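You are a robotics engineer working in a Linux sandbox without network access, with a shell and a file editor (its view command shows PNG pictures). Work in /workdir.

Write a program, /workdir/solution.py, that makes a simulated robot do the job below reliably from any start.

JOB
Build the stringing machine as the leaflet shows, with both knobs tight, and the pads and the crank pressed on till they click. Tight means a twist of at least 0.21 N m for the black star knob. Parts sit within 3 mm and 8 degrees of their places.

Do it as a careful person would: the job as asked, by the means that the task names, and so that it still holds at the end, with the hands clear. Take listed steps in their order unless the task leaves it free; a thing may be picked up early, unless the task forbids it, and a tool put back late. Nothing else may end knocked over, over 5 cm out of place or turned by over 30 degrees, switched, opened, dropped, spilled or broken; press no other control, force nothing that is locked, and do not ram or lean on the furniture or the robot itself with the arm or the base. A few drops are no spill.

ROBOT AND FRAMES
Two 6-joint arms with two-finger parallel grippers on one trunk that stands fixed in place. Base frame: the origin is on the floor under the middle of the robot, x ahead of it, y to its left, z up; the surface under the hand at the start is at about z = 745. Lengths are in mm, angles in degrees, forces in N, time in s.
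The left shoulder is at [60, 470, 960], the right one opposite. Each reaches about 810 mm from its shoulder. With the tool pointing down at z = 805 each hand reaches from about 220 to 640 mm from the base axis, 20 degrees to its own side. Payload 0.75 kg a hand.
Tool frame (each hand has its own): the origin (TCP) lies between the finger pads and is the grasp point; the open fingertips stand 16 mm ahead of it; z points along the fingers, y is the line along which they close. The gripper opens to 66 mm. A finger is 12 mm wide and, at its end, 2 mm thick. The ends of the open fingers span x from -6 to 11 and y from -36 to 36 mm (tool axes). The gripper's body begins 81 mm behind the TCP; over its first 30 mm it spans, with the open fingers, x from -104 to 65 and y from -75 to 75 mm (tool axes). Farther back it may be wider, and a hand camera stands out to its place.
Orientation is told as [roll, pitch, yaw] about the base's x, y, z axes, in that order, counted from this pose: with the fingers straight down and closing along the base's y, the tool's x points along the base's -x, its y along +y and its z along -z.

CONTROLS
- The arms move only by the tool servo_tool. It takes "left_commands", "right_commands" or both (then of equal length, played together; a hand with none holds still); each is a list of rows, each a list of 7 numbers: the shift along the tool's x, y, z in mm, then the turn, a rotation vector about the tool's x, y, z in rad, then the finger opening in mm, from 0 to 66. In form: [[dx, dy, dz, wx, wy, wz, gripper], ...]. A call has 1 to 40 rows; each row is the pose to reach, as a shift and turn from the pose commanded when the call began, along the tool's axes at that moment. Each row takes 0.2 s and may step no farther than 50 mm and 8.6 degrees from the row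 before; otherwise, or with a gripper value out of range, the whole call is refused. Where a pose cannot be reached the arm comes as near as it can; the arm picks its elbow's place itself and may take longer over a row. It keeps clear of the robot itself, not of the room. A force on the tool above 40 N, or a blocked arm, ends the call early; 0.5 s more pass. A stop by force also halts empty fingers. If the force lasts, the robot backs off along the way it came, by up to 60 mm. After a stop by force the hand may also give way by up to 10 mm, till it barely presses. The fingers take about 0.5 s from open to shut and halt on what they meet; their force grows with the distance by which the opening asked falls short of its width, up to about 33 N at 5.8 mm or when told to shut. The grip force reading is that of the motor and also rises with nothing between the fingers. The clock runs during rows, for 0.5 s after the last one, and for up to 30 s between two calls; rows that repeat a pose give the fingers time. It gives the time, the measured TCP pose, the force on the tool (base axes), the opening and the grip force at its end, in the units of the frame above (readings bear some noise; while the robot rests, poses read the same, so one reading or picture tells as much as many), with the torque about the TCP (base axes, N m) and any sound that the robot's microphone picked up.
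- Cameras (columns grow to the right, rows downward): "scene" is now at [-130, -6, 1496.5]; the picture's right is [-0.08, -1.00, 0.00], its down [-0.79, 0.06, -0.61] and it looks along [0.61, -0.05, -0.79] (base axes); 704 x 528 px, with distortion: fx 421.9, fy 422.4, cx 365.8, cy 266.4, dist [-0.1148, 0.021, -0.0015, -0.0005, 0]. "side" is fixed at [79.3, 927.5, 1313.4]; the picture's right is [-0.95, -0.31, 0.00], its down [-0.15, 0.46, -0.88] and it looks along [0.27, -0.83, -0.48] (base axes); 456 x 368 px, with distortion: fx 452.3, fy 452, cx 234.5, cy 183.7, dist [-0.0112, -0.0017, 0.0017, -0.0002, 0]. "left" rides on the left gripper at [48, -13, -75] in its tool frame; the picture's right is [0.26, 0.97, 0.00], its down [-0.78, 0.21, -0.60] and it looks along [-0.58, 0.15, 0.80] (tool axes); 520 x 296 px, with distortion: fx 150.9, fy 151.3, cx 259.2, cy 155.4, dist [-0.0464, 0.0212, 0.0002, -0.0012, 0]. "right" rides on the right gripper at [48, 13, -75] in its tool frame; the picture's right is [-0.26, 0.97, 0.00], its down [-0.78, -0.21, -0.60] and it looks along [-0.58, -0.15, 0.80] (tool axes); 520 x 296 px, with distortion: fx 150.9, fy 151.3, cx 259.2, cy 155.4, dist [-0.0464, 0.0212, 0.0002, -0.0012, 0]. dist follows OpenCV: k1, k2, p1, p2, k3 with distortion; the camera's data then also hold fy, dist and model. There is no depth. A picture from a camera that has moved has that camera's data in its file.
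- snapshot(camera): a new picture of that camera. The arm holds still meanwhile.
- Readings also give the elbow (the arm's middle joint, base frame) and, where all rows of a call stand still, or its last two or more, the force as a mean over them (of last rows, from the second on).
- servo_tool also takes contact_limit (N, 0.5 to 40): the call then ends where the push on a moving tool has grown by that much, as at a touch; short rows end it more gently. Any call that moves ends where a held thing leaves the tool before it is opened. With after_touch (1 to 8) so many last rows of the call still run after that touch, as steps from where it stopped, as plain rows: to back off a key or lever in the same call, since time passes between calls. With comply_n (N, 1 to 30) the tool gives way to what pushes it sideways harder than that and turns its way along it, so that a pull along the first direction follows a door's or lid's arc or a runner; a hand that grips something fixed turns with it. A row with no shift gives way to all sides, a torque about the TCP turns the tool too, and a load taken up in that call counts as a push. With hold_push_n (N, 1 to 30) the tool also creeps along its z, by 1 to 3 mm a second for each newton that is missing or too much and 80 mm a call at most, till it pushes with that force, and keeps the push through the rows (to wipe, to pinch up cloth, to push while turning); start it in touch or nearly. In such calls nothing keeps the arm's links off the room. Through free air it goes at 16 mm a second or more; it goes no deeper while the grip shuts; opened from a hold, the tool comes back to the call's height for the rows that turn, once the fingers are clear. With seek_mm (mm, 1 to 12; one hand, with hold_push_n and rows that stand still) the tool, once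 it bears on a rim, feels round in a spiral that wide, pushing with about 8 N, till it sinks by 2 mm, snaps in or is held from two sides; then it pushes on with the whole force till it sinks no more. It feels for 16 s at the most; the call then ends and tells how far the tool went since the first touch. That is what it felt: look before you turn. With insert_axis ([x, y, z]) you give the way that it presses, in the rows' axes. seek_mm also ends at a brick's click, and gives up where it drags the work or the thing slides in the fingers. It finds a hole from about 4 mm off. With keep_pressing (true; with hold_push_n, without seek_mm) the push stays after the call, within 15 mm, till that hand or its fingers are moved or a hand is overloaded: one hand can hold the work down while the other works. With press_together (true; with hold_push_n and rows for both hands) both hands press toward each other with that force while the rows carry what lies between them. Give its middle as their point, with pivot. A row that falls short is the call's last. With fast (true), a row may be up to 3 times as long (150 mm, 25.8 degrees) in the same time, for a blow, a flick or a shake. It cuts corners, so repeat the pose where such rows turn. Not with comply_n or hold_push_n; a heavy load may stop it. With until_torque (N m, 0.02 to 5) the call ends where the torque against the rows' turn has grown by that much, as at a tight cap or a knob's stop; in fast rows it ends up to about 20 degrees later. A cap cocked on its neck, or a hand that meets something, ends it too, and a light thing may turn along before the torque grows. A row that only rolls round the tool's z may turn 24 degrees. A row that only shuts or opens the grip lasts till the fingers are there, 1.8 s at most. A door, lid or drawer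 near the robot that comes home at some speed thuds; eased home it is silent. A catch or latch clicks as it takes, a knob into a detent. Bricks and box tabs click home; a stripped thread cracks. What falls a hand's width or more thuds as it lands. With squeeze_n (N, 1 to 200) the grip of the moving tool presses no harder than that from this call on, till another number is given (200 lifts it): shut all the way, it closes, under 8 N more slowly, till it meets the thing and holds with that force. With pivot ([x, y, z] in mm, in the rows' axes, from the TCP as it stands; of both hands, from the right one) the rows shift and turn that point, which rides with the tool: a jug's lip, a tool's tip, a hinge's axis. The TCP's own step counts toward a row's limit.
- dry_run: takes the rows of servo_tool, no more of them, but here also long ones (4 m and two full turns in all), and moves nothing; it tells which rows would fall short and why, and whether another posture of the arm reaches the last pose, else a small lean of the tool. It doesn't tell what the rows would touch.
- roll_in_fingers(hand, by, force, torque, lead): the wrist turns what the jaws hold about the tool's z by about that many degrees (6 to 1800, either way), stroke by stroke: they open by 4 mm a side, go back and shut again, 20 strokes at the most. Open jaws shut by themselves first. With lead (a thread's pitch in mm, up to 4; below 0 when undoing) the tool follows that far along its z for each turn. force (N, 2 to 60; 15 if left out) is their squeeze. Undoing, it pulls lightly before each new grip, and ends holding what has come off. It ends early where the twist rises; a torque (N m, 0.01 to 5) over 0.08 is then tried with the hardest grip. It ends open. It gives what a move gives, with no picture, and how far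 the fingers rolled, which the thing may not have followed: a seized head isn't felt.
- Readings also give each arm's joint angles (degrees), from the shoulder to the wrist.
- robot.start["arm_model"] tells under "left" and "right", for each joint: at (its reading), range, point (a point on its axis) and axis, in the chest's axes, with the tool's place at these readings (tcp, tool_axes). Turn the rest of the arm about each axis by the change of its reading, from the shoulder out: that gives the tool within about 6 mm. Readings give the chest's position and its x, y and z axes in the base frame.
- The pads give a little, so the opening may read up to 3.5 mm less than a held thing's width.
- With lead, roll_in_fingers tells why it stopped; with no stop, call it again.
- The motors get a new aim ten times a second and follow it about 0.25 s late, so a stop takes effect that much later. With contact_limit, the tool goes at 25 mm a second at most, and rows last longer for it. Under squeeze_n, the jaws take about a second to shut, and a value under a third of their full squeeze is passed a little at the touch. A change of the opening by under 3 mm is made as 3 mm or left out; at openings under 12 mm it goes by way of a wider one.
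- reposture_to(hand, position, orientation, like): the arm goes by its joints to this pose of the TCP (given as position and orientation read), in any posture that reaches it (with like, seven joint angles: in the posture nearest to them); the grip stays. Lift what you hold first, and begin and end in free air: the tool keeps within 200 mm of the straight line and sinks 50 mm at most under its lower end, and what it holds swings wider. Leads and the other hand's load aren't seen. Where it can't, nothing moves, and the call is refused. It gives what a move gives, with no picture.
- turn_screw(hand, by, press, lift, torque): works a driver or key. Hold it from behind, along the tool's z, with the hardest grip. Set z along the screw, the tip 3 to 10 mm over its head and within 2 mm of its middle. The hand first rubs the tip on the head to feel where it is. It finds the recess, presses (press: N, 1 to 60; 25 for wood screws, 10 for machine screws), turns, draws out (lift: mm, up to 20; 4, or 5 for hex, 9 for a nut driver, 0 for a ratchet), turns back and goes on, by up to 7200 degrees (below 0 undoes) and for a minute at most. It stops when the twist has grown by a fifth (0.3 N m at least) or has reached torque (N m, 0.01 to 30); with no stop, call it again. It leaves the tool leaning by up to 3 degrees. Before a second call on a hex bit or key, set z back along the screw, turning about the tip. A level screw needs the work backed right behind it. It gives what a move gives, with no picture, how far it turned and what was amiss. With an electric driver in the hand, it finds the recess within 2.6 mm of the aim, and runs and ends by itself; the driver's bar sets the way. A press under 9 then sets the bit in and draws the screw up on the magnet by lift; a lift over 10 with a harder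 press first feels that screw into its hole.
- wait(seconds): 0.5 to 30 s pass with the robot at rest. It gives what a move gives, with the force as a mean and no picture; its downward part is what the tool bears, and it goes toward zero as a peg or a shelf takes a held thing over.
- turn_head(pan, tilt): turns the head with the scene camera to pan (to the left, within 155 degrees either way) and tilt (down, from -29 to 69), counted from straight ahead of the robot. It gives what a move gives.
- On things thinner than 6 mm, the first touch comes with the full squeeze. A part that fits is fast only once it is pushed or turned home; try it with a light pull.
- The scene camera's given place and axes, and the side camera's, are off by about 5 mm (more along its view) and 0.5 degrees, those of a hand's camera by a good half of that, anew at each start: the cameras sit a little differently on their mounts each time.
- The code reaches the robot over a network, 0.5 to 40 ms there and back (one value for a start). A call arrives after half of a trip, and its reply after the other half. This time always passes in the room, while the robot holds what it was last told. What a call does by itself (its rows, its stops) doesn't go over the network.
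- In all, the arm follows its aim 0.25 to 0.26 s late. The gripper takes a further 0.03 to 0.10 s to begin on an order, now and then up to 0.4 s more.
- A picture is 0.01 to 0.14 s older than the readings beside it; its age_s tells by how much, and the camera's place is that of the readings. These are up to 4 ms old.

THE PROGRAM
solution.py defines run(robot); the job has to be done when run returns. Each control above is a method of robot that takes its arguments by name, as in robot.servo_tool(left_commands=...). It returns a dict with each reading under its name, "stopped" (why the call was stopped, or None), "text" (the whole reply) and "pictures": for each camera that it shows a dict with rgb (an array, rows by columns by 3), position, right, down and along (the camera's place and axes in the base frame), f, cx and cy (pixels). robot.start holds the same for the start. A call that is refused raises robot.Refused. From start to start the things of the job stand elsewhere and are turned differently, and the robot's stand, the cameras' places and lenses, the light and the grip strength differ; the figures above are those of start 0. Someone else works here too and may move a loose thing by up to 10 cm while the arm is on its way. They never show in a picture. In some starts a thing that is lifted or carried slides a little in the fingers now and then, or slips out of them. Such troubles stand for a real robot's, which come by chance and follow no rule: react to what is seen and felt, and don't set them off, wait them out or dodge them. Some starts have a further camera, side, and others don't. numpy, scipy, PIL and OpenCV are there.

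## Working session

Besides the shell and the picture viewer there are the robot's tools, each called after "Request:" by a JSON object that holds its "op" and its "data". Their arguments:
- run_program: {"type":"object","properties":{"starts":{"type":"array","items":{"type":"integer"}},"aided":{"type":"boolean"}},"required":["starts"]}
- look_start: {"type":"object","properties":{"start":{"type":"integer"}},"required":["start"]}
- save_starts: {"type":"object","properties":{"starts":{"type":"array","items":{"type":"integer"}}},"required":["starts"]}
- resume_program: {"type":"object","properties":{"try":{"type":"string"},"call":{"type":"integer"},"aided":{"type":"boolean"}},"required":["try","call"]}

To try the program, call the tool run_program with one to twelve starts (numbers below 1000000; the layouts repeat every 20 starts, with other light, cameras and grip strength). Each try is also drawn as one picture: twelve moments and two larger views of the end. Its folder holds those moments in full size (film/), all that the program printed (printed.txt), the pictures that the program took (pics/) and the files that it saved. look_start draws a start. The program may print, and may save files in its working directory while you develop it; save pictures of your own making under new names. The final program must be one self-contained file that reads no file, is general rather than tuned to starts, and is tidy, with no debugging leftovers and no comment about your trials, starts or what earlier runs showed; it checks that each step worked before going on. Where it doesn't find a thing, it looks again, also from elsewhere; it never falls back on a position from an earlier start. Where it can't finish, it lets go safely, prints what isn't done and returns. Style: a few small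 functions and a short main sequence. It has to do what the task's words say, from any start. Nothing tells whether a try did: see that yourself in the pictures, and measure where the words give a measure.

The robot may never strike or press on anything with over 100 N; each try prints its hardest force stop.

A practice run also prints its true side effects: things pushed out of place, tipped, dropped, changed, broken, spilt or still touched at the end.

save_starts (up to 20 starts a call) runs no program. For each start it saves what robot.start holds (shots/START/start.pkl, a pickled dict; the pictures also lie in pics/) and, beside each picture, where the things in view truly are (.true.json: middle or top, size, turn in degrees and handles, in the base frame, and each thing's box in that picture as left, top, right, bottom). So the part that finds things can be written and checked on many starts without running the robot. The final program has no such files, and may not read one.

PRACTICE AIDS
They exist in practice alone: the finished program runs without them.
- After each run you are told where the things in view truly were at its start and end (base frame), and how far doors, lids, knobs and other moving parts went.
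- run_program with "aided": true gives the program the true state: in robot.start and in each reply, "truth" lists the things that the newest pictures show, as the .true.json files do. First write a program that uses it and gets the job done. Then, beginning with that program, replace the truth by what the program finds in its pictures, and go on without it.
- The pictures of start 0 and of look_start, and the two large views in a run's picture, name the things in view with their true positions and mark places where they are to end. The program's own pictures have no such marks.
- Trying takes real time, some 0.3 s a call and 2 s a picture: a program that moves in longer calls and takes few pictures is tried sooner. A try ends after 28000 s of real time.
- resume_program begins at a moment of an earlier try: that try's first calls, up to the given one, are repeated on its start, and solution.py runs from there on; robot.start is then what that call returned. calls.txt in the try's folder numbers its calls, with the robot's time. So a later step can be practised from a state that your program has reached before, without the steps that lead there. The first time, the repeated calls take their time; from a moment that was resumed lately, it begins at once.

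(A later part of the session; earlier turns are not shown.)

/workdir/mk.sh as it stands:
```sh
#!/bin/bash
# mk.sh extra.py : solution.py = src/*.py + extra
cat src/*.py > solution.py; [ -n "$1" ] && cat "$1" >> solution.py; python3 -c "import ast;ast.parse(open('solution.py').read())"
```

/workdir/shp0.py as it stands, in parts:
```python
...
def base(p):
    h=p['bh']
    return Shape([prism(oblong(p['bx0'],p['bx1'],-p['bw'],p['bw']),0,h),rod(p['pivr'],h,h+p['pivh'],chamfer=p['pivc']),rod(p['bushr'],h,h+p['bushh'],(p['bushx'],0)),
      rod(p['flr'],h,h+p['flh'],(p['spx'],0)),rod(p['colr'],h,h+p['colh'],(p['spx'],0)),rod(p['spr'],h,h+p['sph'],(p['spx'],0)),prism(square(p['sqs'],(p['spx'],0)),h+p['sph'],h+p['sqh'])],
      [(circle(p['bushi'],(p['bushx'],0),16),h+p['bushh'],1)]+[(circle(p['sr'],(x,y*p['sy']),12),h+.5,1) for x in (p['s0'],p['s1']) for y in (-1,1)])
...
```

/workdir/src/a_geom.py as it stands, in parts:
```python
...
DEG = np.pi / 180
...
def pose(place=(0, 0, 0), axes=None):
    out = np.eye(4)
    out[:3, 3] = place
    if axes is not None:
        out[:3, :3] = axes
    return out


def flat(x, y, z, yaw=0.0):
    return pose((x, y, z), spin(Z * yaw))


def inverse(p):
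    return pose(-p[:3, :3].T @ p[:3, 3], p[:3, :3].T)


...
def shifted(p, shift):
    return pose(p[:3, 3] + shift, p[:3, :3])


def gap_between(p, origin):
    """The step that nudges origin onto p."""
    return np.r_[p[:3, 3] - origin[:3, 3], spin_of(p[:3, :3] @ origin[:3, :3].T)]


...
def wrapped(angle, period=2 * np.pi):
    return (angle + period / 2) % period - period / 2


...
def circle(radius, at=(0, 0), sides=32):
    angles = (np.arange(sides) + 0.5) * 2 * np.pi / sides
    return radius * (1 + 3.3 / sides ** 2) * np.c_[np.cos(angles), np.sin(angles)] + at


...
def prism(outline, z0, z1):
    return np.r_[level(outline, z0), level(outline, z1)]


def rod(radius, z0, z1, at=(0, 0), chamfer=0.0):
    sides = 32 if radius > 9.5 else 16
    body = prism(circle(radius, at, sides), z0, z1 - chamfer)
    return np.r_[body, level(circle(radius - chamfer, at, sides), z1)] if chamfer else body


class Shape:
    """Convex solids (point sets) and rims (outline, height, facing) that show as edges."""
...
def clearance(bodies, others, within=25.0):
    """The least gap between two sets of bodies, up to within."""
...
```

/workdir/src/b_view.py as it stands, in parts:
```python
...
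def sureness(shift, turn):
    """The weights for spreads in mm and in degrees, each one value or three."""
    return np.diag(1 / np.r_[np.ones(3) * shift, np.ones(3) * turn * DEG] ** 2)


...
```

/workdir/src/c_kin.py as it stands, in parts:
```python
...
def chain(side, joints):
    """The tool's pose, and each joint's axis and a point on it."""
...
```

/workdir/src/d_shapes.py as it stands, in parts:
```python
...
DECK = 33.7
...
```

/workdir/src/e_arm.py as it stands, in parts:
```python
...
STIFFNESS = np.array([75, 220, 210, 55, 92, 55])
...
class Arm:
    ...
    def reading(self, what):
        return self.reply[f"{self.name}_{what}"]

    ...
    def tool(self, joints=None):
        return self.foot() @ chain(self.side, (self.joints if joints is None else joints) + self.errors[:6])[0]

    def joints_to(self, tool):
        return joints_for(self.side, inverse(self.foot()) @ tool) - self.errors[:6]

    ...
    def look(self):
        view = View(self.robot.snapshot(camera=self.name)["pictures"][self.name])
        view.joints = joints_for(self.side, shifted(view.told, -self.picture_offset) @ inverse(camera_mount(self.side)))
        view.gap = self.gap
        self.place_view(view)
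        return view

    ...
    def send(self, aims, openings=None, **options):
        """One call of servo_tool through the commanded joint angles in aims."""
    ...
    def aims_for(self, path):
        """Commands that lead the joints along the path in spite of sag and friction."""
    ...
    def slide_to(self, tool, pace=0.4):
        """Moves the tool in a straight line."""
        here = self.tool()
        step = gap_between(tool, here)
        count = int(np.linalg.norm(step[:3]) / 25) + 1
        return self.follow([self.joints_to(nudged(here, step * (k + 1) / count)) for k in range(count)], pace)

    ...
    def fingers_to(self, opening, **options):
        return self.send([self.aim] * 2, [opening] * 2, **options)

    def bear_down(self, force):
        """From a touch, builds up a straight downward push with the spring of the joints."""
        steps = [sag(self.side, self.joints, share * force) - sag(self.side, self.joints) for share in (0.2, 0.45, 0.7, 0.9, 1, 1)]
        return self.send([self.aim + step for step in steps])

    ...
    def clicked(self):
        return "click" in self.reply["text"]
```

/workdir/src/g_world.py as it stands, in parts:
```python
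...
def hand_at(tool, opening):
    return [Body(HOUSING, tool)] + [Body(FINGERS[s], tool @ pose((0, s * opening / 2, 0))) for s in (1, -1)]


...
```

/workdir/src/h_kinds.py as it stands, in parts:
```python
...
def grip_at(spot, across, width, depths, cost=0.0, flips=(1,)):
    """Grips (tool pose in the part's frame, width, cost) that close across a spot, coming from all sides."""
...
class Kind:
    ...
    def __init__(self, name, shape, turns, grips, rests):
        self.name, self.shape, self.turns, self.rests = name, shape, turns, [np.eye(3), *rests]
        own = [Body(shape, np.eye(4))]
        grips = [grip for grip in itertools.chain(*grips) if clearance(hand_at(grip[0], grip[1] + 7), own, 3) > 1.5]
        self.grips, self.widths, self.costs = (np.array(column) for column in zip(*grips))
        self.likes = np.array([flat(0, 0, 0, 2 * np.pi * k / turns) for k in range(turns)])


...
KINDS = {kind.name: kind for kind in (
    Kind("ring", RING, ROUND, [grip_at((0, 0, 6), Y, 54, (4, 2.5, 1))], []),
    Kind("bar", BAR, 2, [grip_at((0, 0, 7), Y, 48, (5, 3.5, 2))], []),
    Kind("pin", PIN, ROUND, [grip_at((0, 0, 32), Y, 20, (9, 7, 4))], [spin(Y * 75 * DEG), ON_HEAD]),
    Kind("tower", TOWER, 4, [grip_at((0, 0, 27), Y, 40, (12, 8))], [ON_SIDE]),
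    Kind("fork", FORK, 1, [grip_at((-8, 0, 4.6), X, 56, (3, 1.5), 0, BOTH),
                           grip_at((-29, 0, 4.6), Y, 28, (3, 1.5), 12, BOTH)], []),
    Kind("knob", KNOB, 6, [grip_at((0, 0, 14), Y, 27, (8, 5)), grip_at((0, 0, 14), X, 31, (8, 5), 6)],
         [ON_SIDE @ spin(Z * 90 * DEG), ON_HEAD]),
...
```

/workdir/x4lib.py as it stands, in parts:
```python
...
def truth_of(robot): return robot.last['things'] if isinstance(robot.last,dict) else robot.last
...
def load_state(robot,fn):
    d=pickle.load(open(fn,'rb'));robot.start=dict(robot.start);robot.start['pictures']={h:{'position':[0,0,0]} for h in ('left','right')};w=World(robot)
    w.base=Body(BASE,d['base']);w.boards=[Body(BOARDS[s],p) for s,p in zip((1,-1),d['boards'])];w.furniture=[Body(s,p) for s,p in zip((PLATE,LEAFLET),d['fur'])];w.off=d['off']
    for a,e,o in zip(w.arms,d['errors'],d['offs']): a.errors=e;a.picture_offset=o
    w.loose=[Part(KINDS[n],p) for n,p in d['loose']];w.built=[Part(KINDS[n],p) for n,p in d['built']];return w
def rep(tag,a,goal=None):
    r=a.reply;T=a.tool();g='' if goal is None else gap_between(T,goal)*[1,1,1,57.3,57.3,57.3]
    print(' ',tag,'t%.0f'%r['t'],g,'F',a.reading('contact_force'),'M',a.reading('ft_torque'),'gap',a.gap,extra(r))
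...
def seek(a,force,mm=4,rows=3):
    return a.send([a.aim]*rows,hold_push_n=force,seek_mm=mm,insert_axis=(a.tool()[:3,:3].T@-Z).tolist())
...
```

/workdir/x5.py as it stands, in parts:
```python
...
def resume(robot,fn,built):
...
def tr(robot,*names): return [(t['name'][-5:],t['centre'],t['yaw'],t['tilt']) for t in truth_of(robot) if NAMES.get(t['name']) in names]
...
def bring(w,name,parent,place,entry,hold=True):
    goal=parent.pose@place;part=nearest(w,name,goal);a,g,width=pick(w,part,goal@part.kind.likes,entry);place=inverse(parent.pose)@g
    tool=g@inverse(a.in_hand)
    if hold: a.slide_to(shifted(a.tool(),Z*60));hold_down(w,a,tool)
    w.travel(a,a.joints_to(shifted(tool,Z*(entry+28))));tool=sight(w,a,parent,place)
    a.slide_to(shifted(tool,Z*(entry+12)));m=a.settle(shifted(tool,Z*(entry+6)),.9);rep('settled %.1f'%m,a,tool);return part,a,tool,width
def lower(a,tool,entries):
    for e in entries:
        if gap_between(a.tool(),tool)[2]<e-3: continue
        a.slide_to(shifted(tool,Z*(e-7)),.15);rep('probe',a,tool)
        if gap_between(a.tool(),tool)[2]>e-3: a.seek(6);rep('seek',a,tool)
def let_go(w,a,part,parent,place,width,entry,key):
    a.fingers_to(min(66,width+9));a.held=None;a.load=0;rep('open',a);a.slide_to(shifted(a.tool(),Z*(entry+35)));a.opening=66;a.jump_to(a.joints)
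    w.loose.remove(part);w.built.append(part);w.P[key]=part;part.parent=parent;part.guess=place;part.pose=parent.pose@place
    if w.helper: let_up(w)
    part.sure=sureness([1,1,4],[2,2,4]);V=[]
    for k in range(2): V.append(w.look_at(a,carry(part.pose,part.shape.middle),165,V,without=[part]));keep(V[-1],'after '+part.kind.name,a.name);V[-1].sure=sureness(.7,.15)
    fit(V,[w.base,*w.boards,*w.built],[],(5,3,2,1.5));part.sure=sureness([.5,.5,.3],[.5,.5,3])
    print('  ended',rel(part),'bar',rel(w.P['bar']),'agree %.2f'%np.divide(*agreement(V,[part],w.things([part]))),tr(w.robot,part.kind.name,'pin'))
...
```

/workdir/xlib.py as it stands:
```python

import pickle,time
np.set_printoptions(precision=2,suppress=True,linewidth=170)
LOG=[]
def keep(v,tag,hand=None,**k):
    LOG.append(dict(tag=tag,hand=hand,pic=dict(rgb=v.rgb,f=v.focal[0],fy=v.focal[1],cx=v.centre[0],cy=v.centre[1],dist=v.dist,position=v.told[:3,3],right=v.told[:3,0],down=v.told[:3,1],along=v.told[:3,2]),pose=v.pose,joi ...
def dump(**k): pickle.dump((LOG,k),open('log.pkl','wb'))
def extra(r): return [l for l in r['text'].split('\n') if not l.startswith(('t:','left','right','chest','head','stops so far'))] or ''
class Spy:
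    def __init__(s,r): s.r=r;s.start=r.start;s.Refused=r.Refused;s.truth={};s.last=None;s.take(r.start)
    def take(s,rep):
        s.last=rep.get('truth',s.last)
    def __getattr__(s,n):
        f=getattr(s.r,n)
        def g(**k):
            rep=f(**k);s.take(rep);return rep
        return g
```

View /workdir/v/a.png

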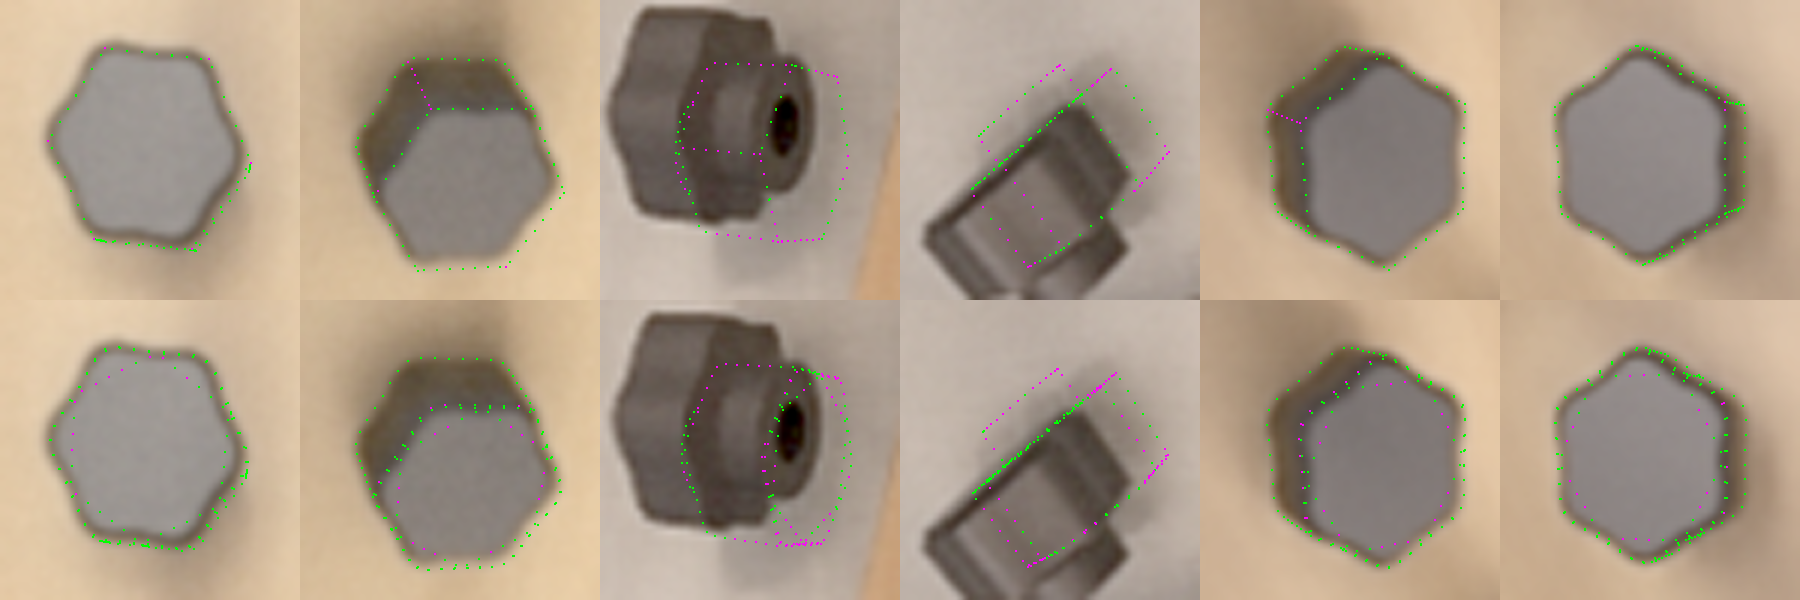

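```bash
cd /workdir && python3 - <<'E'
s=open('src/d_shapes.py').read()
a=s.index("KNOB = ");b=s.index("PAD = ")
s=s[:a]+"KNOB = Shape([prism(circle(14.3, sides=6), 5.6, 21.9), rod(8.9, 0, 5.6)], [(circle(3.7, sides=16), 0, -1)])\n"+s[b:]
open('src/d_shapes.py','w').write(s)
E
python3 -c "
from lib import *
print(circle(14.3,sides=6),[ (k,len(v.grips)) for k,v in KINDS.items()])"
python3 - <<'E'
s=open('/workdir/src/h_kinds.py').read()
s=s.replace('''        grips = [grip for grip in itertools.chain(*grips) if clearance(hand_at(grip[0], grip[1] + 7), own, 3) > 1.5]''','''        grips = [grip for grip in itertools.chain(*grips) if clearance(hand_at(grip[0], grip[1] + 9), own, 3) > 1.5]''')
s=s.replace("[grip_at((0, 0, 14), Y, 27, (8, 5)), grip_at((0, 0, 14), X, 31, (8, 5), 6)]","[grip_at((0, 0, 14), Y, 28, (7, 5)), grip_at((0, 0, 14), X, 32, (7, 5), 6)]")
open('/workdir/src/h_kinds.py','w').write(s)
E
cat > x7run.py <<'E'
def about(axis,tool,ang,dz=0):
    return shifted(axis@flat(0,0,0,ang*DEG)@inverse(axis)@tool,Z*dz)
def turn(a,axis,tool,a0,a1,z0,z1,**o):
    n=int(abs(a1-a0)/7.5)+1;path=[a.joints_to(about(axis,tool,a0+(a1-a0)*(k+1)/n,z0+(z1-z0)*(k+1)/n)) for k in range(n)]
    return a.send(a.aims_for(path),**o)
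def run(robot):
    robot,w=resume(robot,'/workdir/runs/011_start0/s0.pkl',('forks',));B=w.base.pose;bar=w.P['bar'];bar.sure=sureness([.5,.5,.05],[.05,.05,1.5])
    for p in w.built[3:]: p.sure=sureness([.5,.5,.05],[.05,.05,3])
    KINDS['knob'].costs[KINDS['knob'].grips[:,2,2]>-.999]+=30
    try:
        place=flat(150,0,68.2);part,a,tool,width=bring(w,'knob',bar,place,14)
        a.slide_to(shifted(tool,Z*5),.15);rep('probe',a,tool);a.look();print(tr(robot,'knob'))
        if gap_between(a.tool(),tool)[2]>11: a.seek(6);rep('seek',a,tool);a.look();print(tr(robot,'knob'))
        axis=pose((a.tool()@a.in_hand)[:3,3]);tool=shifted(tool,gap_between(a.tool(),tool)[:3]*[1,1,0]);j6=a.joints[5]/DEG;print('j',a.joints/DEG)
        sg=np.sign(a.joints_to(about(axis,tool,5))[5]-a.joints_to(tool)[5]);hi=60*np.floor((160-sg*j6)/60);lo=hi-240;z=gap_between(a.tool(),tool)[2]-2;cur=0;tot=0
        for k in range(14):
            while cur>lo:
                st=min(60,cur-lo);turn(a,axis,tool,cur,cur-st,z,z-st/360*1.25,until_torque=.25);tot+=st
                ang=wrapped(gap_between(a.tool(),about(axis,tool,cur-st))[5])/DEG;cur-=st;z-=st/360*1.25
                print(k,cur,'z %.1f/%.1f lag %.1f'%(gap_between(a.tool(),tool)[2],z,ang),a.reading('contact_force'),a.reading('ft_torque'),a.gap,extra(a.reply))
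                if a.reply['stopped']: break
            a.look();print(tr(robot,'knob')[-1:])
            if a.reply['stopped']: break
            a.fingers_to(42);turn(a,axis,tool,cur,hi,z+2,z+2);cur=hi;a.fingers_to(0)
        pickle.dump((axis,tool,cur+ang,z,w.helper.aim,w.ht),open('k.pkl','wb'))
    finally: dump(base=B)
E
cat xlib.py x4lib.py x5lib.py x6lib.py x7run.py > x5.py; ./mk.sh x5.py
```

```text
[[ 13.52   7.81]
 [  0.    15.61]
 [-13.52   7.81]
 [-13.52  -7.81]
 [ -0.   -15.61]
 [ 13.52  -7.81]] [('ring', 108), ('bar', 45), ('pin', 108), ('tower', 72), ('fork', 154), ('knob', 72), ('pad', 108), ('wheel', 108), ('drum', 72), ('crank', 340)]
```

Request:
{"op": "resume_program", "data": {"try": "runs/013_start0", "call": 339, "aided": true}}

```text
start 0: the program ran to its end; ended at 1003 s after 114 calls; force stops 0; side effects: sm table is still touched; sm knob1 is still touched; picture: runs/017_start0/film.png
truly, at the start (base frame, mm): white bearing ring middle [398.0, 371.0, 760.0], turned -71.0 degrees; turntable bar middle [269.0, -31.0, 786.0], turned 95.0 degrees; yellow lock pin middle [268.0, 383.0, 775.0], turned 95.0 degrees; black tower middle [405.0, 284.0, 776.0], turned 18.0 degrees; support fork middle [558.0, 400.0, 765.0], turned 74.0 degrees; black tower middle [396.0, -413.0, 776.0], turned 90.0 degrees; support fork middle [564.0, -386.0, 765.0], turned -140.0 degrees; toothed wheel middle [276.0, -266.0, 759.0], turned 161.0 degrees; green string drum middle [386.0, -274.0, 771.0], turned 90.0 degrees; black star knob middle [230.0, 297.0, 759.0], turned 100.0 degrees; red side pad middle [303.0, 334.0, 764.0], turned 141.0 degrees; red side pad middle [357.0, 455.0, 764.0], turned 106.0 degrees; black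 star knob middle [391.0, -345.0, 765.0], turned 90.0 degrees; red side pad middle [383.0, -464.0, 755.0], turned -12.0 degrees; red side pad middle [264.0, -373.0, 764.0], turned -9.0 degrees; winding crank middle [324.0, -379.0, 774.0], turned -90.0 degrees
truly, at the end (base frame, mm): white bearing ring middle [436.0, 74.0, 785.0], turned -108.0 degrees; turntable bar middle [436.0, 75.0, 832.0], turned 89.0 degrees; yellow lock pin middle [436.0, 15.0, 805.0], turned -135.0 degrees; black tower middle [438.0, 224.0, 826.0], turned 89.0 degrees; support fork middle [438.0, 215.0, 860.0], turned -91.0 degrees; black tower middle [434.0, -75.0, 829.0], turned 178.0 degrees; support fork middle [434.0, -66.0, 862.0], turned 89.0 degrees; toothed wheel middle [276.0, -266.0, 759.0], turned 162.0 degrees; green string drum middle [386.0, -274.0, 771.0], turned 90.0 degrees; black star knob middle [230.0, 297.0, 759.0], turned 100.0 degrees; red side pad middle [303.0, 334.0, 764.0], turned 141.0 degrees; red side pad middle [357.0, 455.0, 764.0], turned 106.0 degrees; black star knob middle [434.0, -75.0, 872.0], turned 60.0 degrees; red side pad middle [383.0, -464.0, 755.0], turned -12.0 degrees; red side pad middle [264.0, -373.0, 764.0], turned -9.0 degrees; winding crank middle [324.0, -379.0, 774.0], turned -90.0 degrees
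.1, -0.5] [0.07, -0.2, 0.13] 26.6 
2 -120.0 z 4.1/2.7 lag 0.3 [-5.1, -6.1, 1.4] [-0.23, -0.3, 0.16] 26.6 
[(' knob', [437.0, -75.0, 877.0], -149.0, 0)]
3 60.0 z 3.7/2.5 lag 0.2 [2.9, 2.4, 0.7] [0.34, -0.31, 0.15] 26.9 
3 0.0 z 3.8/2.3 lag 0.5 [-3.7, -3.5, -1.0] [0.06, -0.31, 0.14] 26.9 
3 -60.0 z 3.6/2.1 lag 0.4 [-10.1, -12.8, 1.0] [-0.05, -0.18, 0.14] 26.9 
3 -120.0 z 3.7/1.9 lag 0.3 [-13.6, -12.7, 0.3] [-0.17, -0.48, 0.15] 26.9 
[(' knob', [436.0, -75.0, 877.0], -29.0, 1)]
4 60.0 z 3.0/1.7 lag -0.1 [5.5, 4.6, 0.0] [0.19, -0.16, 0.15] 26.9 
4 0.0 z 2.6/1.5 lag 0.2 [0.7, 0.1, -1.1] [0.19, -0.23, 0.16] 26.9 
4 -60.0 z 2.7/1.3 lag 0.2 [-11.5, -12.3, 0.5] [0.05, -0.09, 0.14] 26.9 
4 -120.0 z 2.7/1.1 lag 0.3 [-13.4, -12.8, 0.7] [-0.08, -0.37, 0.14] 26.9 
[(' knob', [436.0, -75.0, 876.0], 91.0, 0)]
5 60.0 z 2.3/0.9 lag 0.0 [12.3, 10.7, 1.6] [0.14, 0.09, 0.14] 26.9 
5 0.0 z 1.8/0.7 lag 0.5 [-0.5, -1.1, -2.3] [0.16, -0.28, 0.16] 26.9 
5 -60.0 z 1.5/0.4 lag 0.3 [-8.2, -10.4, 0.7] [0.1, -0.05, 0.14] 26.9 
5 -120.0 z 1.8/0.2 lag 0.4 [-13.0, -13.6, -0.9] [0.04, -0.35, 0.16] 26.9 
[(' knob', [436.0, -75.0, 875.0], -149.0, 0)]
6 60.0 z 1.2/0.0 lag 0.2 [9.9, 9.9, 2.4] [-0.11, 0.04, 0.14] 26.9 
6 0.0 z 0.8/-0.2 lag 0.5 [-1.1, -1.5, -2.6] [0.19, -0.29, 0.16] 26.9 
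6 -60.0 z 1.0/-0.4 lag 0.5 [-11.2, -12.3, -0.2] [0.02, -0.06, 0.16] 26.9 
6 -120.0 z 1.7/-0.6 lag 0.4 [-12.9, -13.9, 0.1] [0.01, -0.31, 0.14] 26.9 
[(' knob', [435.0, -75.0, 874.0], -29.0, 1)]
7 60.0 z 1.7/-0.8 lag -0.1 [12.1, 11.2, 2.0] [0.07, 0.15, 0.15] 26.9 
7 0.0 z 1.3/-1.0 lag 0.3 [0.3, -1.4, -1.3] [0.15, -0.29, 0.16] 26.9 
7 -60.0 z 1.5/-1.2 lag 0.4 [-9.8, -12.3, 0.9] [-0.01, -0.23, 0.16] 26.9 
7 -120.0 z 1.3/-1.4 lag 0.3 [-8.4, -7.6, -0.2] [-0.27, -0.33, 0.21] 26.9 
[(' knob', [437.0, -75.0, 873.0], 91.0, 0)]
8 60.0 z 0.6/-1.6 lag 0.1 [11.3, 10.2, 2.3] [0.09, 0.07, 0.15] 26.9 
8 0.0 z -0.0/-1.8 lag 0.4 [-0.8, -2.8, -2.0] [0.24, -0.24, 0.15] 26.9 
8 -60.0 z -0.1/-2.1 lag 0.3 [-11.8, -13.2, 0.3] [0.01, -0.12, 0.18] 26.9 
8 -120.0 z 0.0/-2.3 lag 0.3 [-11.6, -12.2, -0.2] [-0.1, -0.36, 0.18] 26.9 
[(' knob', [435.0, -75.0, 872.0], -149.0, 0)]
9 60.0 z -1.3/-2.5 lag 0.2 [12.4, 12.8, 1.5] [-0.07, -0.25, 0.11] 26.9 
9 0.0 z -1.2/-2.7 lag 0.6 [0.4, 0.5, -2.9] [0.34, -0.23, 0.21] 26.9 
9 -60.0 z -0.2/-2.9 lag 28.6 [-5.7, -5.5, -1.1] [0.16, 0.01, -0.33] 26.9 ['stopped in row 6 (right hand): the torque grew by the amount asked; the commanded pose is now the measured one']
[(' knob', [434.0, -75.0, 872.0], 60.0, 0)]
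```

```bash
cd /workdir; cat runs/017*/printed.txt | cut -c1-200 | head -34; tail -3 runs/017*/calls.txt
```

```text
knob right cost 0.6 lean 0 open 46 agree 0.10 0.0s [ 385.35 -338.19  754.15]
MOVED [479.0, -382.0, 765.0]
knob right cost 0.7 lean 0 open 46 agree 0.63 0.0s [ 486.6  -383.43  754.25]
  down 0.7 t783 [-0.42  0.67  1.11 -0.15 -0.19 -0.01] F [1.6, 0.8, 3.3] M [-0.03, 0.06, -0.1] gap 45.8 
  shut t784 [-0.6   0.56  0.1  -0.11 -0.05 -0.02] F [-2.4, -0.8, 3.5] M [0.04, -0.12, -0.12] gap 26.9 
  lift t786 [-1.56  1.52 -2.54 -0.05  0.63  0.28] F [-1.2, -0.6, -5.5] M [-0.02, -0.09, -0.11] gap 26.9 
  poke cost 1.0 lean 17
  touch t806 [ 1.41 -1.54  1.97 -0.5  -0.31  0.07] F [3.6, -1.2, 7.4] M [0.17, 0.16, -0.01] gap 0.0 
  hold t808 [ 1.62 -1.34  1.57 -0.51 -0.32 -0.03] F [-3.0, 4.3, 28.6] M [-0.11, 0.07, 0.09] gap 0.0 
  in hand moved [ 0.42 -0.06  2.24 -0.13  3.66 -0.12] agree 0.50 view [ 0.06 -0.09  0.11 -0.   -0.01  0.02] bar [-0.57 -0.09  0.    0.   -0.01  0.6 ]
  settled 0.9 t822 [-0.03 -0.84 19.73  0.32  0.06 -0.11] F [3.1, 1.8, 3.2] M [-0.14, 0.03, 0.15] gap 26.9 
  probe t824 [-0.7  -0.51  6.82  0.24 -0.2  -0.26] F [-0.3, -1.7, 4.9] M [0.15, 0.42, 0.12] gap 26.9 
[(' knob', [230.0, 297.0, 759.0], 100.0, 90), (' knob', [436.0, -75.0, 879.0], 90.0, 0)]
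j [46.55 42.5  57.39 -2.13 78.6  18.97]
0 -60 z 6.9/4.6 lag 0.1 [-9.0, -10.7, 0.0] [0.12, -0.07, 0.14] 26.9 
0 -120 z 6.2/4.4 lag 0.2 [-6.3, -5.8, 1.3] [-0.36, -0.18, 0.18] 26.9 
[(' knob', [437.0, -75.0, 879.0], -29.0, 0)]
1 60.0 z 5.0/4.2 lag 0.0 [9.8, 8.5, 1.2] [0.01, 0.0, 0.12] 26.6 
1 0.0 z 4.9/4.0 lag 0.1 [-1.9, -3.0, -2.8] [0.18, -0.29, 0.14] 26.6 
1 -60.0 z 4.9/3.8 lag 0.2 [-10.9, -13.0, 0.1] [0.06, -0.21, 0.17] 26.6 
1 -120.0 z 5.1/3.6 lag 0.4 [-10.4, -9.5, -0.3] [-0.23, -0.42, 0.18] 26.6 
[(' knob', [436.0, -75.0, 878.0], 91.0, 1)]
2 60.0 z 4.3/3.4 lag 0.1 [3.8, 2.4, -1.1] [0.31, -0.26, 0.12] 26.6 
2 0.0 z 4.2/3.2 lag 0.1 [-2.0, -3.4, -2.2] [0.22, -0.26, 0.12] 26.6 
2 -60.0 z 4.2/2.9 lag 0.4 [-11.0, -13.1, -0.5] [0.07, -0.2, 0.13] 26.6 
2 -120.0 z 4.1/2.7 lag 0.3 [-5.1, -6.1, 1.4] [-0.23, -0.3, 0.16] 26.6 
[(' knob', [437.0, -75.0, 877.0], -149.0, 0)]
3 60.0 z 3.7/2.5 lag 0.2 [2.9, 2.4, 0.7] [0.34, -0.31, 0.15] 26.9 
3 0.0 z 3.8/2.3 lag 0.5 [-3.7, -3.5, -1.0] [0.06, -0.31, 0.14] 26.9 
3 -60.0 z 3.6/2.1 lag 0.4 [-10.1, -12.8, 1.0] [-0.05, -0.18, 0.14] 26.9 
3 -120.0 z 3.7/1.9 lag 0.3 [-13.6, -12.7, 0.3] [-0.17, -0.48, 0.15] 26.9 
[(' knob', [436.0, -75.0, 877.0], -29.0, 1)]
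4 60.0 z 3.0/1.7 lag -0.1 [5.5, 4.6, 0.0] [0.19, -0.16, 0.15] 26.9 
4 0.0 z 2.6/1.5 lag 0.2 [0.7, 0.1, -1.1] [0.19, -0.23, 0.16] 26.9 
451 1001.2 s servo_tool
452 1003.3 s servo_tool
453 1003.3 s snapshot
```

```bash
cd /workdir && cat > x7run.py <<'E'
def run(robot):
    robot=Spy(robot);w=load_state(robot,'/workdir/runs/011_start0/s0.pkl');a=w.arms[1];a.opening=0;j0=a.joints.copy();t0=a.tool()
    sg=np.sign(a.joints_to(t0@flat(0,0,0,.1))[5]-j0[5])
    for k in range(1,40):
        a.send([j0+sg*np.eye(6)[5]*(k*.5 if k<12 else 6+(k-12)*3)*DEG]*2);a.look()
        print(k,'cmd %.1f got %.1f'%(sg*(a.aim-j0)[5]/DEG,sg*(a.joints-j0)[5]/DEG),a.reading('ft_torque')[2],a.gap,[t['yaw'] for t in truth_of(robot) if 'knob' in t['name'] or 'bar' in t['name']],extra(a.reply))
        if a.reply['stopped'] or extra(a.reply): break
E
cat xlib.py x4lib.py x5lib.py x6lib.py x7run.py > x5.py; ./mk.sh x5.py
```

```text
(no output)
```

Request:
{"op": "resume_program", "data": {"try": "runs/017_start0", "call": 453, "aided": true}}

```text
start 0: the program ran to its end; ended at 1040 s after 78 calls; force stops 0; side effects: sm table is still touched; sm knob1 is still touched; picture: runs/018_start0/film.png
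truly, at the start (base frame, mm): white bearing ring middle [398.0, 371.0, 760.0], turned -71.0 degrees; turntable bar middle [269.0, -31.0, 786.0], turned 95.0 degrees; yellow lock pin middle [268.0, 383.0, 775.0], turned 95.0 degrees; black tower middle [405.0, 284.0, 776.0], turned 18.0 degrees; support fork middle [558.0, 400.0, 765.0], turned 74.0 degrees; black tower middle [396.0, -413.0, 776.0], turned 90.0 degrees; support fork middle [564.0, -386.0, 765.0], turned -140.0 degrees; toothed wheel middle [276.0, -266.0, 759.0], turned 161.0 degrees; green string drum middle [386.0, -274.0, 771.0], turned 90.0 degrees; black star knob middle [230.0, 297.0, 759.0], turned 100.0 degrees; red side pad middle [303.0, 334.0, 764.0], turned 141.0 degrees; red side pad middle [357.0, 455.0, 764.0], turned 106.0 degrees; black star knob middle [391.0, -345.0, 765.0], turned 90.0 degrees; red side pad middle [383.0, -464.0, 755.0], turned -12.0 degrees; red side pad middle [264.0, -373.0, 764.0], turned -9.0 degrees; winding crank middle [324.0, -379.0, 774.0], turned -90.0 degrees
truly, at the end (base frame, mm): white bearing ring middle [435.0, 75.0, 785.0], turned -104.0 degrees; turntable bar middle [436.0, 76.0, 832.0], turned 93.0 degrees; yellow lock pin middle [439.0, 15.0, 805.0], turned -131.0 degrees; black tower middle [427.0, 225.0, 828.0], turned 93.0 degrees; support fork middle [427.0, 216.0, 861.0], turned -87.0 degrees; black tower middle [445.0, -74.0, 827.0], turned -177.0 degrees; support fork middle [444.0, -65.0, 861.0], turned 93.0 degrees; toothed wheel middle [276.0, -266.0, 759.0], turned 162.0 degrees; green string drum middle [386.0, -274.0, 771.0], turned 90.0 degrees; black star knob middle [230.0, 297.0, 759.0], turned 100.0 degrees; red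 side pad middle [303.0, 334.0, 764.0], turned 141.0 degrees; red side pad middle [357.0, 455.0, 764.0], turned 106.0 degrees; black star knob middle [445.0, -74.0, 871.0], turned 44.0 degrees; red side pad middle [383.0, -464.0, 755.0], turned -12.0 degrees; red side pad middle [264.0, -373.0, 764.0], turned -9.0 degrees; winding crank middle [324.0, -379.0, 774.0], turned -90.0 degrees
1 cmd 0.5 got -0.4 -0.04 26.9 [89.0, 100.0, 60.0] 
2 cmd 1.0 got -0.2 0.29 26.9 [89.0, 100.0, 60.0] 
3 cmd 1.5 got -0.1 0.3 26.9 [89.0, 100.0, 60.0] 
4 cmd 2.0 got 0.2 0.36 26.9 [89.0, 100.0, 60.0] 
5 cmd 2.5 got 0.7 0.38 26.9 [89.0, 100.0, 59.0] 
6 cmd 3.0 got 1.0 0.49 26.9 [88.0, 100.0, 59.0] 
7 cmd 3.5 got 1.7 0.46 26.9 [88.0, 100.0, 58.0] 
8 cmd 4.0 got 2.1 0.55 26.9 [88.0, 100.0, 58.0] 
9 cmd 4.5 got 2.4 0.61 26.9 [88.0, 100.0, 58.0] 
10 cmd 5.0 got 2.7 0.57 26.9 [88.0, 100.0, 57.0] 
11 cmd 5.5 got 3.3 0.71 26.9 [88.0, 100.0, 57.0] 
12 cmd 6.0 got 3.7 0.7 26.9 [88.0, 100.0, 57.0] 
13 cmd 9.0 got 6.3 0.85 26.9 [88.0, 100.0, 54.0] 
14 cmd 12.0 got 9.4 0.89 26.9 [88.0, 100.0, 52.0] 
15 cmd 15.0 got 12.2 0.9 26.9 [87.0, 100.0, 49.0] 
16 cmd 18.0 got 15.3 0.98 27.2 [87.0, 100.0, 46.0] 
17 cmd 21.0 got 18.1 1.04 27.2 [87.0, 100.0, 44.0] 
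18 cmd 24.0 got 21.0 1.05 27.2 [87.0, 100.0, 42.0] 
19 cmd 27.0 got 24.0 1.12 27.5 [87.0, 100.0, 40.0] 
20 cmd 30.0 got 26.8 1.1 28.2 [87.0, 100.0, 40.0] 
21 cmd 33.0 got 30.4 0.86 28.8 [87.0, 100.0, 40.0] 
22 cmd 36.0 got 33.4 0.8 29.4 [88.0, 100.0, 39.0] 
23 cmd 39.0 got 36.7 0.78 29.8 [87.0, 100.0, 39.0] 
24 cmd 42.0 got 39.8 0.68 30.1 [88.0, 100.0, 39.0] 
25 cmd 45.0 got 43.1 0.7 30.4 [88.0, 100.0, 39.0] 
26 cmd 48.0 got 45.9 0.63 30.4 [88.0, 100.0, 39.0] 
27 cmd 51.0 got 49.8 0.05 30.1 [89.0, 100.0, 40.0] 
28 cmd 54.0 got 52.9 0.09 28.8 [90.0, 100.0, 41.0] 
29 cmd 57.0 got 55.9 0.21 28.2 [90.0, 100.0, 41.0] 
30 cmd 60.0 got 58.6 0.26 27.5 [90.0, 100.0, 42.0] 
31 cmd 63.0 got 61.3 0.32 26.9 [91.0, 100.0, 42.0] 
32 cmd 66.0 got 64.1 0.4 26.6 [91.0, 100.0, 42.0] 
33 cmd 69.0 got 67.0 0.5 26.2 [91.0, 100.0, 43.0] 
34 cmd 72.0 got 70.0 0.58 26.2 [91.0, 100.0, 43.0] 
35 cmd 75.0 got 72.9 0.64 26.2 [91.0, 100.0, 43.0] 
36 cmd 78.0 got 76.2 0.5 25.6 [92.0, 100.0, 43.0] 
37 cmd 81.0 got 78.5 0.78 25.3 [92.0, 100.0, 43.0] 
38 cmd 84.0 got 82.5 0.19 22.1 [93.0, 100.0, 44.0] 
39 cmd 87.0 got 85.3 0.22 20.5 [93.0, 100.0, 44.0]
```

```bash
cd /workdir; cat runs/018*/printed.txt | cut -c1-200 | head -12
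```

```text
1 cmd 0.5 got -0.4 -0.04 26.9 [89.0, 100.0, 60.0] 
2 cmd 1.0 got -0.2 0.29 26.9 [89.0, 100.0, 60.0] 
3 cmd 1.5 got -0.1 0.3 26.9 [89.0, 100.0, 60.0] 
4 cmd 2.0 got 0.2 0.36 26.9 [89.0, 100.0, 60.0] 
5 cmd 2.5 got 0.7 0.38 26.9 [89.0, 100.0, 59.0] 
6 cmd 3.0 got 1.0 0.49 26.9 [88.0, 100.0, 59.0] 
7 cmd 3.5 got 1.7 0.46 26.9 [88.0, 100.0, 58.0] 
8 cmd 4.0 got 2.1 0.55 26.9 [88.0, 100.0, 58.0] 
9 cmd 4.5 got 2.4 0.61 26.9 [88.0, 100.0, 58.0] 
10 cmd 5.0 got 2.7 0.57 26.9 [88.0, 100.0, 57.0] 
11 cmd 5.5 got 3.3 0.71 26.9 [88.0, 100.0, 57.0] 
12 cmd 6.0 got 3.7 0.7 26.9 [88.0, 100.0, 57.0] 
```

```bash
cd /workdir
sed -i 's/^PAD_MIDDLE = .*/PAD_MIDDLE = 2.0/' src/h_kinds.py
cat > x7run.py <<'E'
def press(a,tool,entry):
    a.slide_to(shifted(tool,Z*(entry-7)),.15);rep('probe',a,tool);a.look();print(tr(a.robot,a.held.kind.name))
    for f in (8,16,24,30):
        a.seek(f);rep('seek %d'%f,a,tool);c=a.clicked();a.look();print(tr(a.robot,a.held.kind.name))
        if c: break
def run(robot):
    robot,w=resume(robot,'/workdir/runs/011_start0/s0.pkl',('forks',));B=w.base.pose;bar=w.P['bar'];bar.sure=sureness([.5,.5,.05],[.05,.05,1.5])
    for p in w.built[3:]: p.sure=sureness([.5,.5,.05],[.05,.05,3])
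    try:
        for key,y in (('fork150',70),('fork-150',70)):
            place=flat(42,y,9.2);part,a,tool,width=bring(w,'pad',w.P[key],place,13);press(a,tool,13);let_go(w,a,part,w.P[key],place,width,13,key+'p')
        for n,z,e in (('wheel',46,(54,43.5)),('drum',56.2,(44,33))):
            place=flat(236.5,0,DECK+z);part,a,tool,width=bring(w,n,w.base,place,e[0],False);lower(a,tool,e);a.slide_to(shifted(tool,-Z),.2);rep('seat',a,tool);let_go(w,a,part,w.base,place,width,e[0],n)
        place=flat(236.5,0,DECK+90);part,a,tool,width=bring(w,'crank',w.base,place,10,False);press(a,tool,10);let_go(w,a,part,w.base,place,width,10,'crank')
    finally: dump(base=B)
E
cat xlib.py x4lib.py x5lib.py x6lib.py x7run.py > x5.py; ./mk.sh x5.py
```

```text
(no output)
```

Request:
{"op": "resume_program", "data": {"try": "runs/013_start0", "call": 339, "aided": true}}

```text
start 0: the program crashed; ended at 879 s after 47 calls; force stops 0; side effects: none; picture: runs/019_start0/film.png
truly, at the start (base frame, mm): white bearing ring middle [398.0, 371.0, 760.0], turned -71.0 degrees; turntable bar middle [269.0, -31.0, 786.0], turned 95.0 degrees; yellow lock pin middle [268.0, 383.0, 775.0], turned 95.0 degrees; black tower middle [405.0, 284.0, 776.0], turned 18.0 degrees; support fork middle [558.0, 400.0, 765.0], turned 74.0 degrees; black tower middle [396.0, -413.0, 776.0], turned 90.0 degrees; support fork middle [564.0, -386.0, 765.0], turned -140.0 degrees; toothed wheel middle [276.0, -266.0, 759.0], turned 161.0 degrees; green string drum middle [386.0, -274.0, 771.0], turned 90.0 degrees; black star knob middle [230.0, 297.0, 759.0], turned 100.0 degrees; red side pad middle [303.0, 334.0, 764.0], turned 141.0 degrees; red side pad middle [357.0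, 455.0, 764.0], turned 106.0 degrees; black star knob middle [391.0, -345.0, 765.0], turned 90.0 degrees; red side pad middle [383.0, -464.0, 755.0], turned -12.0 degrees; red side pad middle [264.0, -373.0, 764.0], turned -9.0 degrees; winding crank middle [324.0, -379.0, 774.0], turned -90.0 degrees
truly, at the end (base frame, mm): white bearing ring middle [437.0, 75.0, 785.0], turned -108.0 degrees; turntable bar middle [436.0, 75.0, 832.0], turned 91.0 degrees; yellow lock pin middle [437.0, 15.0, 804.0], turned -134.0 degrees; black tower middle [433.0, 224.0, 827.0], turned 91.0 degrees; support fork middle [433.0, 215.0, 861.0], turned -89.0 degrees; black tower middle [439.0, -75.0, 827.0], turned 176.0 degrees; support fork middle [438.0, -67.0, 861.0], turned 92.0 degrees; toothed wheel middle [276.0, -266.0, 759.0], turned 162.0 degrees; green string drum middle [386.0, -274.0, 771.0], turned 90.0 degrees; black star knob middle [230.0, 297.0, 759.0], turned 100.0 degrees; red side pad middle [303.0, 334.0, 764.0], turned 141.0 degrees; red side pad middle [357.0, 455.0, 764.0], turned 106.0 degrees; black star knob middle [391.0, -345.0, 765.0], turned 90.0 degrees; red side pad middle [383.0, -464.0, 755.0], turned -12.0 degrees; red side pad middle [367.0, -36.0, 871.0], turned 28.0 degrees; winding crank middle [351.0, -390.0, 774.0], turned -80.0 degrees
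 ('e pad', [383.0, -464.0, 755.0], -12.0, 0), ('e pad', [367.0, -29.0, 850.0], 24.0, 9)]
  seek 30 t875 [  0.21   4.9  -22.4    0.79  -2.07   5.66] F [-7.9, -7.7, 11.4] M [-0.16, -0.49, 0.17] gap 17.3 ['the right tool went since the first touch: [-1.1, -1.3, -1.1]']
[('e pad', [303.0, 334.0, 764.0], 141.0, 0), ('e pad', [357.0, 455.0, 764.0], 106.0, 0), ('e pad', [383.0, -464.0, 755.0], -12.0, 0), ('e pad', [366.0, -31.0, 849.0], 26.0, 10)]
  open t876  F [-2.7, 0.5, 12.2] M [-0.23, -0.07, 0.0] gap 26.9 
  helper t879 [ 0.4  -1.09  4.13 -0.53  0.36 -0.25] F [-0.8, -0.4, 0.8] M [-0.02, 0.07, 0.02] gap 0.0 
Traceback (most recent call last):
  File "solution.py", line 1213, in run
    place=flat(42,y,9.2);part,a,tool,width=bring(w,'pad',w.P[key],place,13);press(a,tool,13);let_go(w,a,part,w.P[key],place,width,13,key+'p')
                                                                                             ~~~~~~^^^^^^^^^^^^^^^^^^^^^^^^^^^^^^^^^^^^^^^^^^
  File "solution.py", line 1198, in let_go
    if w.helper: let_up(w)
                 ~~~~~~^^^
  File "solution.py", line 1175, in let_up
    a=w.helper;a.note(w.arms[a.side>0].reply);rep('helper',a,w.ht);a.slide_to(shifted(a.tool(),Z*45));w.helper=None;w.other_hand=[];w.park(a)
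                                                                   ~~~~~~~~~~^^^^^^^^^^^^^^^^^^^^^^^^
  File "solution.py", line 611, in slide_to
    return self.follow([self.joints_to(nudged(here, step * (k + 1) / count)) for k in range(count)], pace)
           ~~~~~~~~~~~^^^^^^^^^^^^^^^^^^^^^^^^^^^^^^^^^^^^^^^^^^^^^^^^^^^^^^^^^^^^^^^^^^^^^^^^^^^^^^^^^^^^
  File "solution.py", line 602, in follow
    if self.send(aims[first:first + 22])["stopped"]:
       ~~~~~~~~~^^^^^^^^^^^^^^^^^^^^^^^^
  File "solution.py", line 575, in send
    self.note(self.robot.servo_tool(**{f"{self.name}_commands": rows}, **options))
              ~~~~~~~~~~~~~~~~~~~~~^^^^^^^^^^^^^^^^^^^^^^^^^^^^^^^^^^^^^^^^^^^^^^
  File "solution.py", line 1049, in g
    rep=f(**k);s.take(rep);return rep
Refused: row 1 steps farther than a row can; nothing moved
```

```bash
cd /workdir; cat runs/019*/printed.txt | grep -v -E '^  (down|shut|lift|poke|touch|open)' | cut -c1-330 | head -42
```

```text
pad right cost 0.5 lean 0 open 36 agree 0.69 0.0s [ 270.43 -374.17  753.79]
  hold t798 [-0.12  0.5   1.45 -0.18  0.27 -0.27] F [-10.8, 10.3, 28.9] M [-0.25, 0.04, 0.02] gap 0.0 
  in hand moved [-0.47  0.14 -0.02  0.   -0.23 -0.  ] agree 0.65 view [ 0.92 -0.22  0.09  0.04  0.01 -0.04] bar [-0.26  0.05  0.    0.   -0.    0.94]
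  settled 0.4 t818 [ 0.06  0.4  18.83 -0.03  0.1   0.06] F [2.2, 0.2, 4.0] M [-0.1, -0.03, 0.11] gap 16.6 
  probe t820 [-1.01  1.73  6.03  0.02  0.18  0.02] F [2.0, 1.6, 4.5] M [-0.13, 0.01, 0.07] gap 16.6 
[('e pad', [303.0, 334.0, 764.0], 141.0, 0), ('e pad', [357.0, 455.0, 764.0], 106.0, 0), ('e pad', [383.0, -464.0, 755.0], -12.0, 0), ('e pad', [366.0, -33.0, 876.0], 33.0, 1)]
  seek 8 t824 [ -0.14   2.87 -12.17   0.63  -0.55   0.17] F [0.3, -0.4, 1.4] M [0.03, -0.18, 0.02] gap 17.3 ['the right tool went since the first touch: [0.8, 0.4, -6.1]', 'stopped in row 3 (right hand): it sank and bears again, or is held from two sides; the commanded pose is now the measured one']
[('e pad', [303.0, 334.0, 764.0], 141.0, 0), ('e pad', [357.0, 455.0, 764.0], 106.0, 0), ('e pad', [383.0, -464.0, 755.0], -12.0, 0), ('e pad', [366.0, -32.0, 858.0], 31.0, 5)]
  seek 16 t842 [  1.49   5.89 -20.12   0.01  -1.53  -0.2 ] F [-6.3, -12.8, 11.9] M [-0.15, -0.41, -0.03] gap 17.6 ['the right tool went since the first touch: [-0.5, 1.2, -6.2]']
[('e pad', [303.0, 334.0, 764.0], 141.0, 0), ('e pad', [357.0, 455.0, 764.0], 106.0, 0), ('e pad', [383.0, -464.0, 755.0], -12.0, 0), ('e pad', [367.0, -29.0, 851.0], 26.0, 9)]
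  seek 24 t859 [  1.21   6.1  -21.57   0.38  -1.58   1.28] F [-11.2, -9.8, 12.5] M [-0.23, -0.46, -0.18] gap 17.6 ['the right tool went since the first touch: [-0.3, 0.0, -1.5]']
[('e pad', [303.0, 334.0, 764.0], 141.0, 0), ('e pad', [357.0, 455.0, 764.0], 106.0, 0), ('e pad', [383.0, -464.0, 755.0], -12.0, 0), ('e pad', [367.0, -29.0, 850.0], 24.0, 9)]
  seek 30 t875 [  0.21   4.9  -22.4    0.79  -2.07   5.66] F [-7.9, -7.7, 11.4] M [-0.16, -0.49, 0.17] gap 17.3 ['the right tool went since the first touch: [-1.1, -1.3, -1.1]']
[('e pad', [303.0, 334.0, 764.0], 141.0, 0), ('e pad', [357.0, 455.0, 764.0], 106.0, 0), ('e pad', [383.0, -464.0, 755.0], -12.0, 0), ('e pad', [366.0, -31.0, 849.0], 26.0, 10)]
  helper t879 [ 0.4  -1.09  4.13 -0.53  0.36 -0.25] F [-0.8, -0.4, 0.8] M [-0.02, 0.07, 0.02] gap 0.0 
Traceback (most recent call last):
  File "solution.py", line 1213, in run
    place=flat(42,y,9.2);part,a,tool,width=bring(w,'pad',w.P[key],place,13);press(a,tool,13);let_go(w,a,part,w.P[key],place,width,13,key+'p')
                                                                                             ~~~~~~^^^^^^^^^^^^^^^^^^^^^^^^^^^^^^^^^^^^^^^^^^
  File "solution.py", line 1198, in let_go
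    if w.helper: let_up(w)
                 ~~~~~~^^^
  File "solution.py", line 1175, in let_up
    a=w.helper;a.note(w.arms[a.side>0].reply);rep('helper',a,w.ht);a.slide_to(shifted(a.tool(),Z*45));w.helper=None;w.other_hand=[];w.park(a)
                                                                   ~~~~~~~~~~^^^^^^^^^^^^^^^^^^^^^^^^
  File "solution.py", line 611, in slide_to
    return self.follow([self.joints_to(nudged(here, step * (k + 1) / count)) for k in range(count)], pace)
           ~~~~~~~~~~~^^^^^^^^^^^^^^^^^^^^^^^^^^^^^^^^^^^^^^^^^^^^^^^^^^^^^^^^^^^^^^^^^^^^^^^^^^^^^^^^^^^^
  File "solution.py", line 602, in follow
    if self.send(aims[first:first + 22])["stopped"]:
       ~~~~~~~~~^^^^^^^^^^^^^^^^^^^^^^^^
  File "solution.py", line 575, in send
    self.note(self.robot.servo_tool(**{f"{self.name}_commands": rows}, **options))
              ~~~~~~~~~~~~~~~~~~~~~^^^^^^^^^^^^^^^^^^^^^^^^^^^^^^^^^^^^^^^^^^^^^^
  File "solution.py", line 1049, in g
    rep=f(**k);s.take(rep);return rep
```

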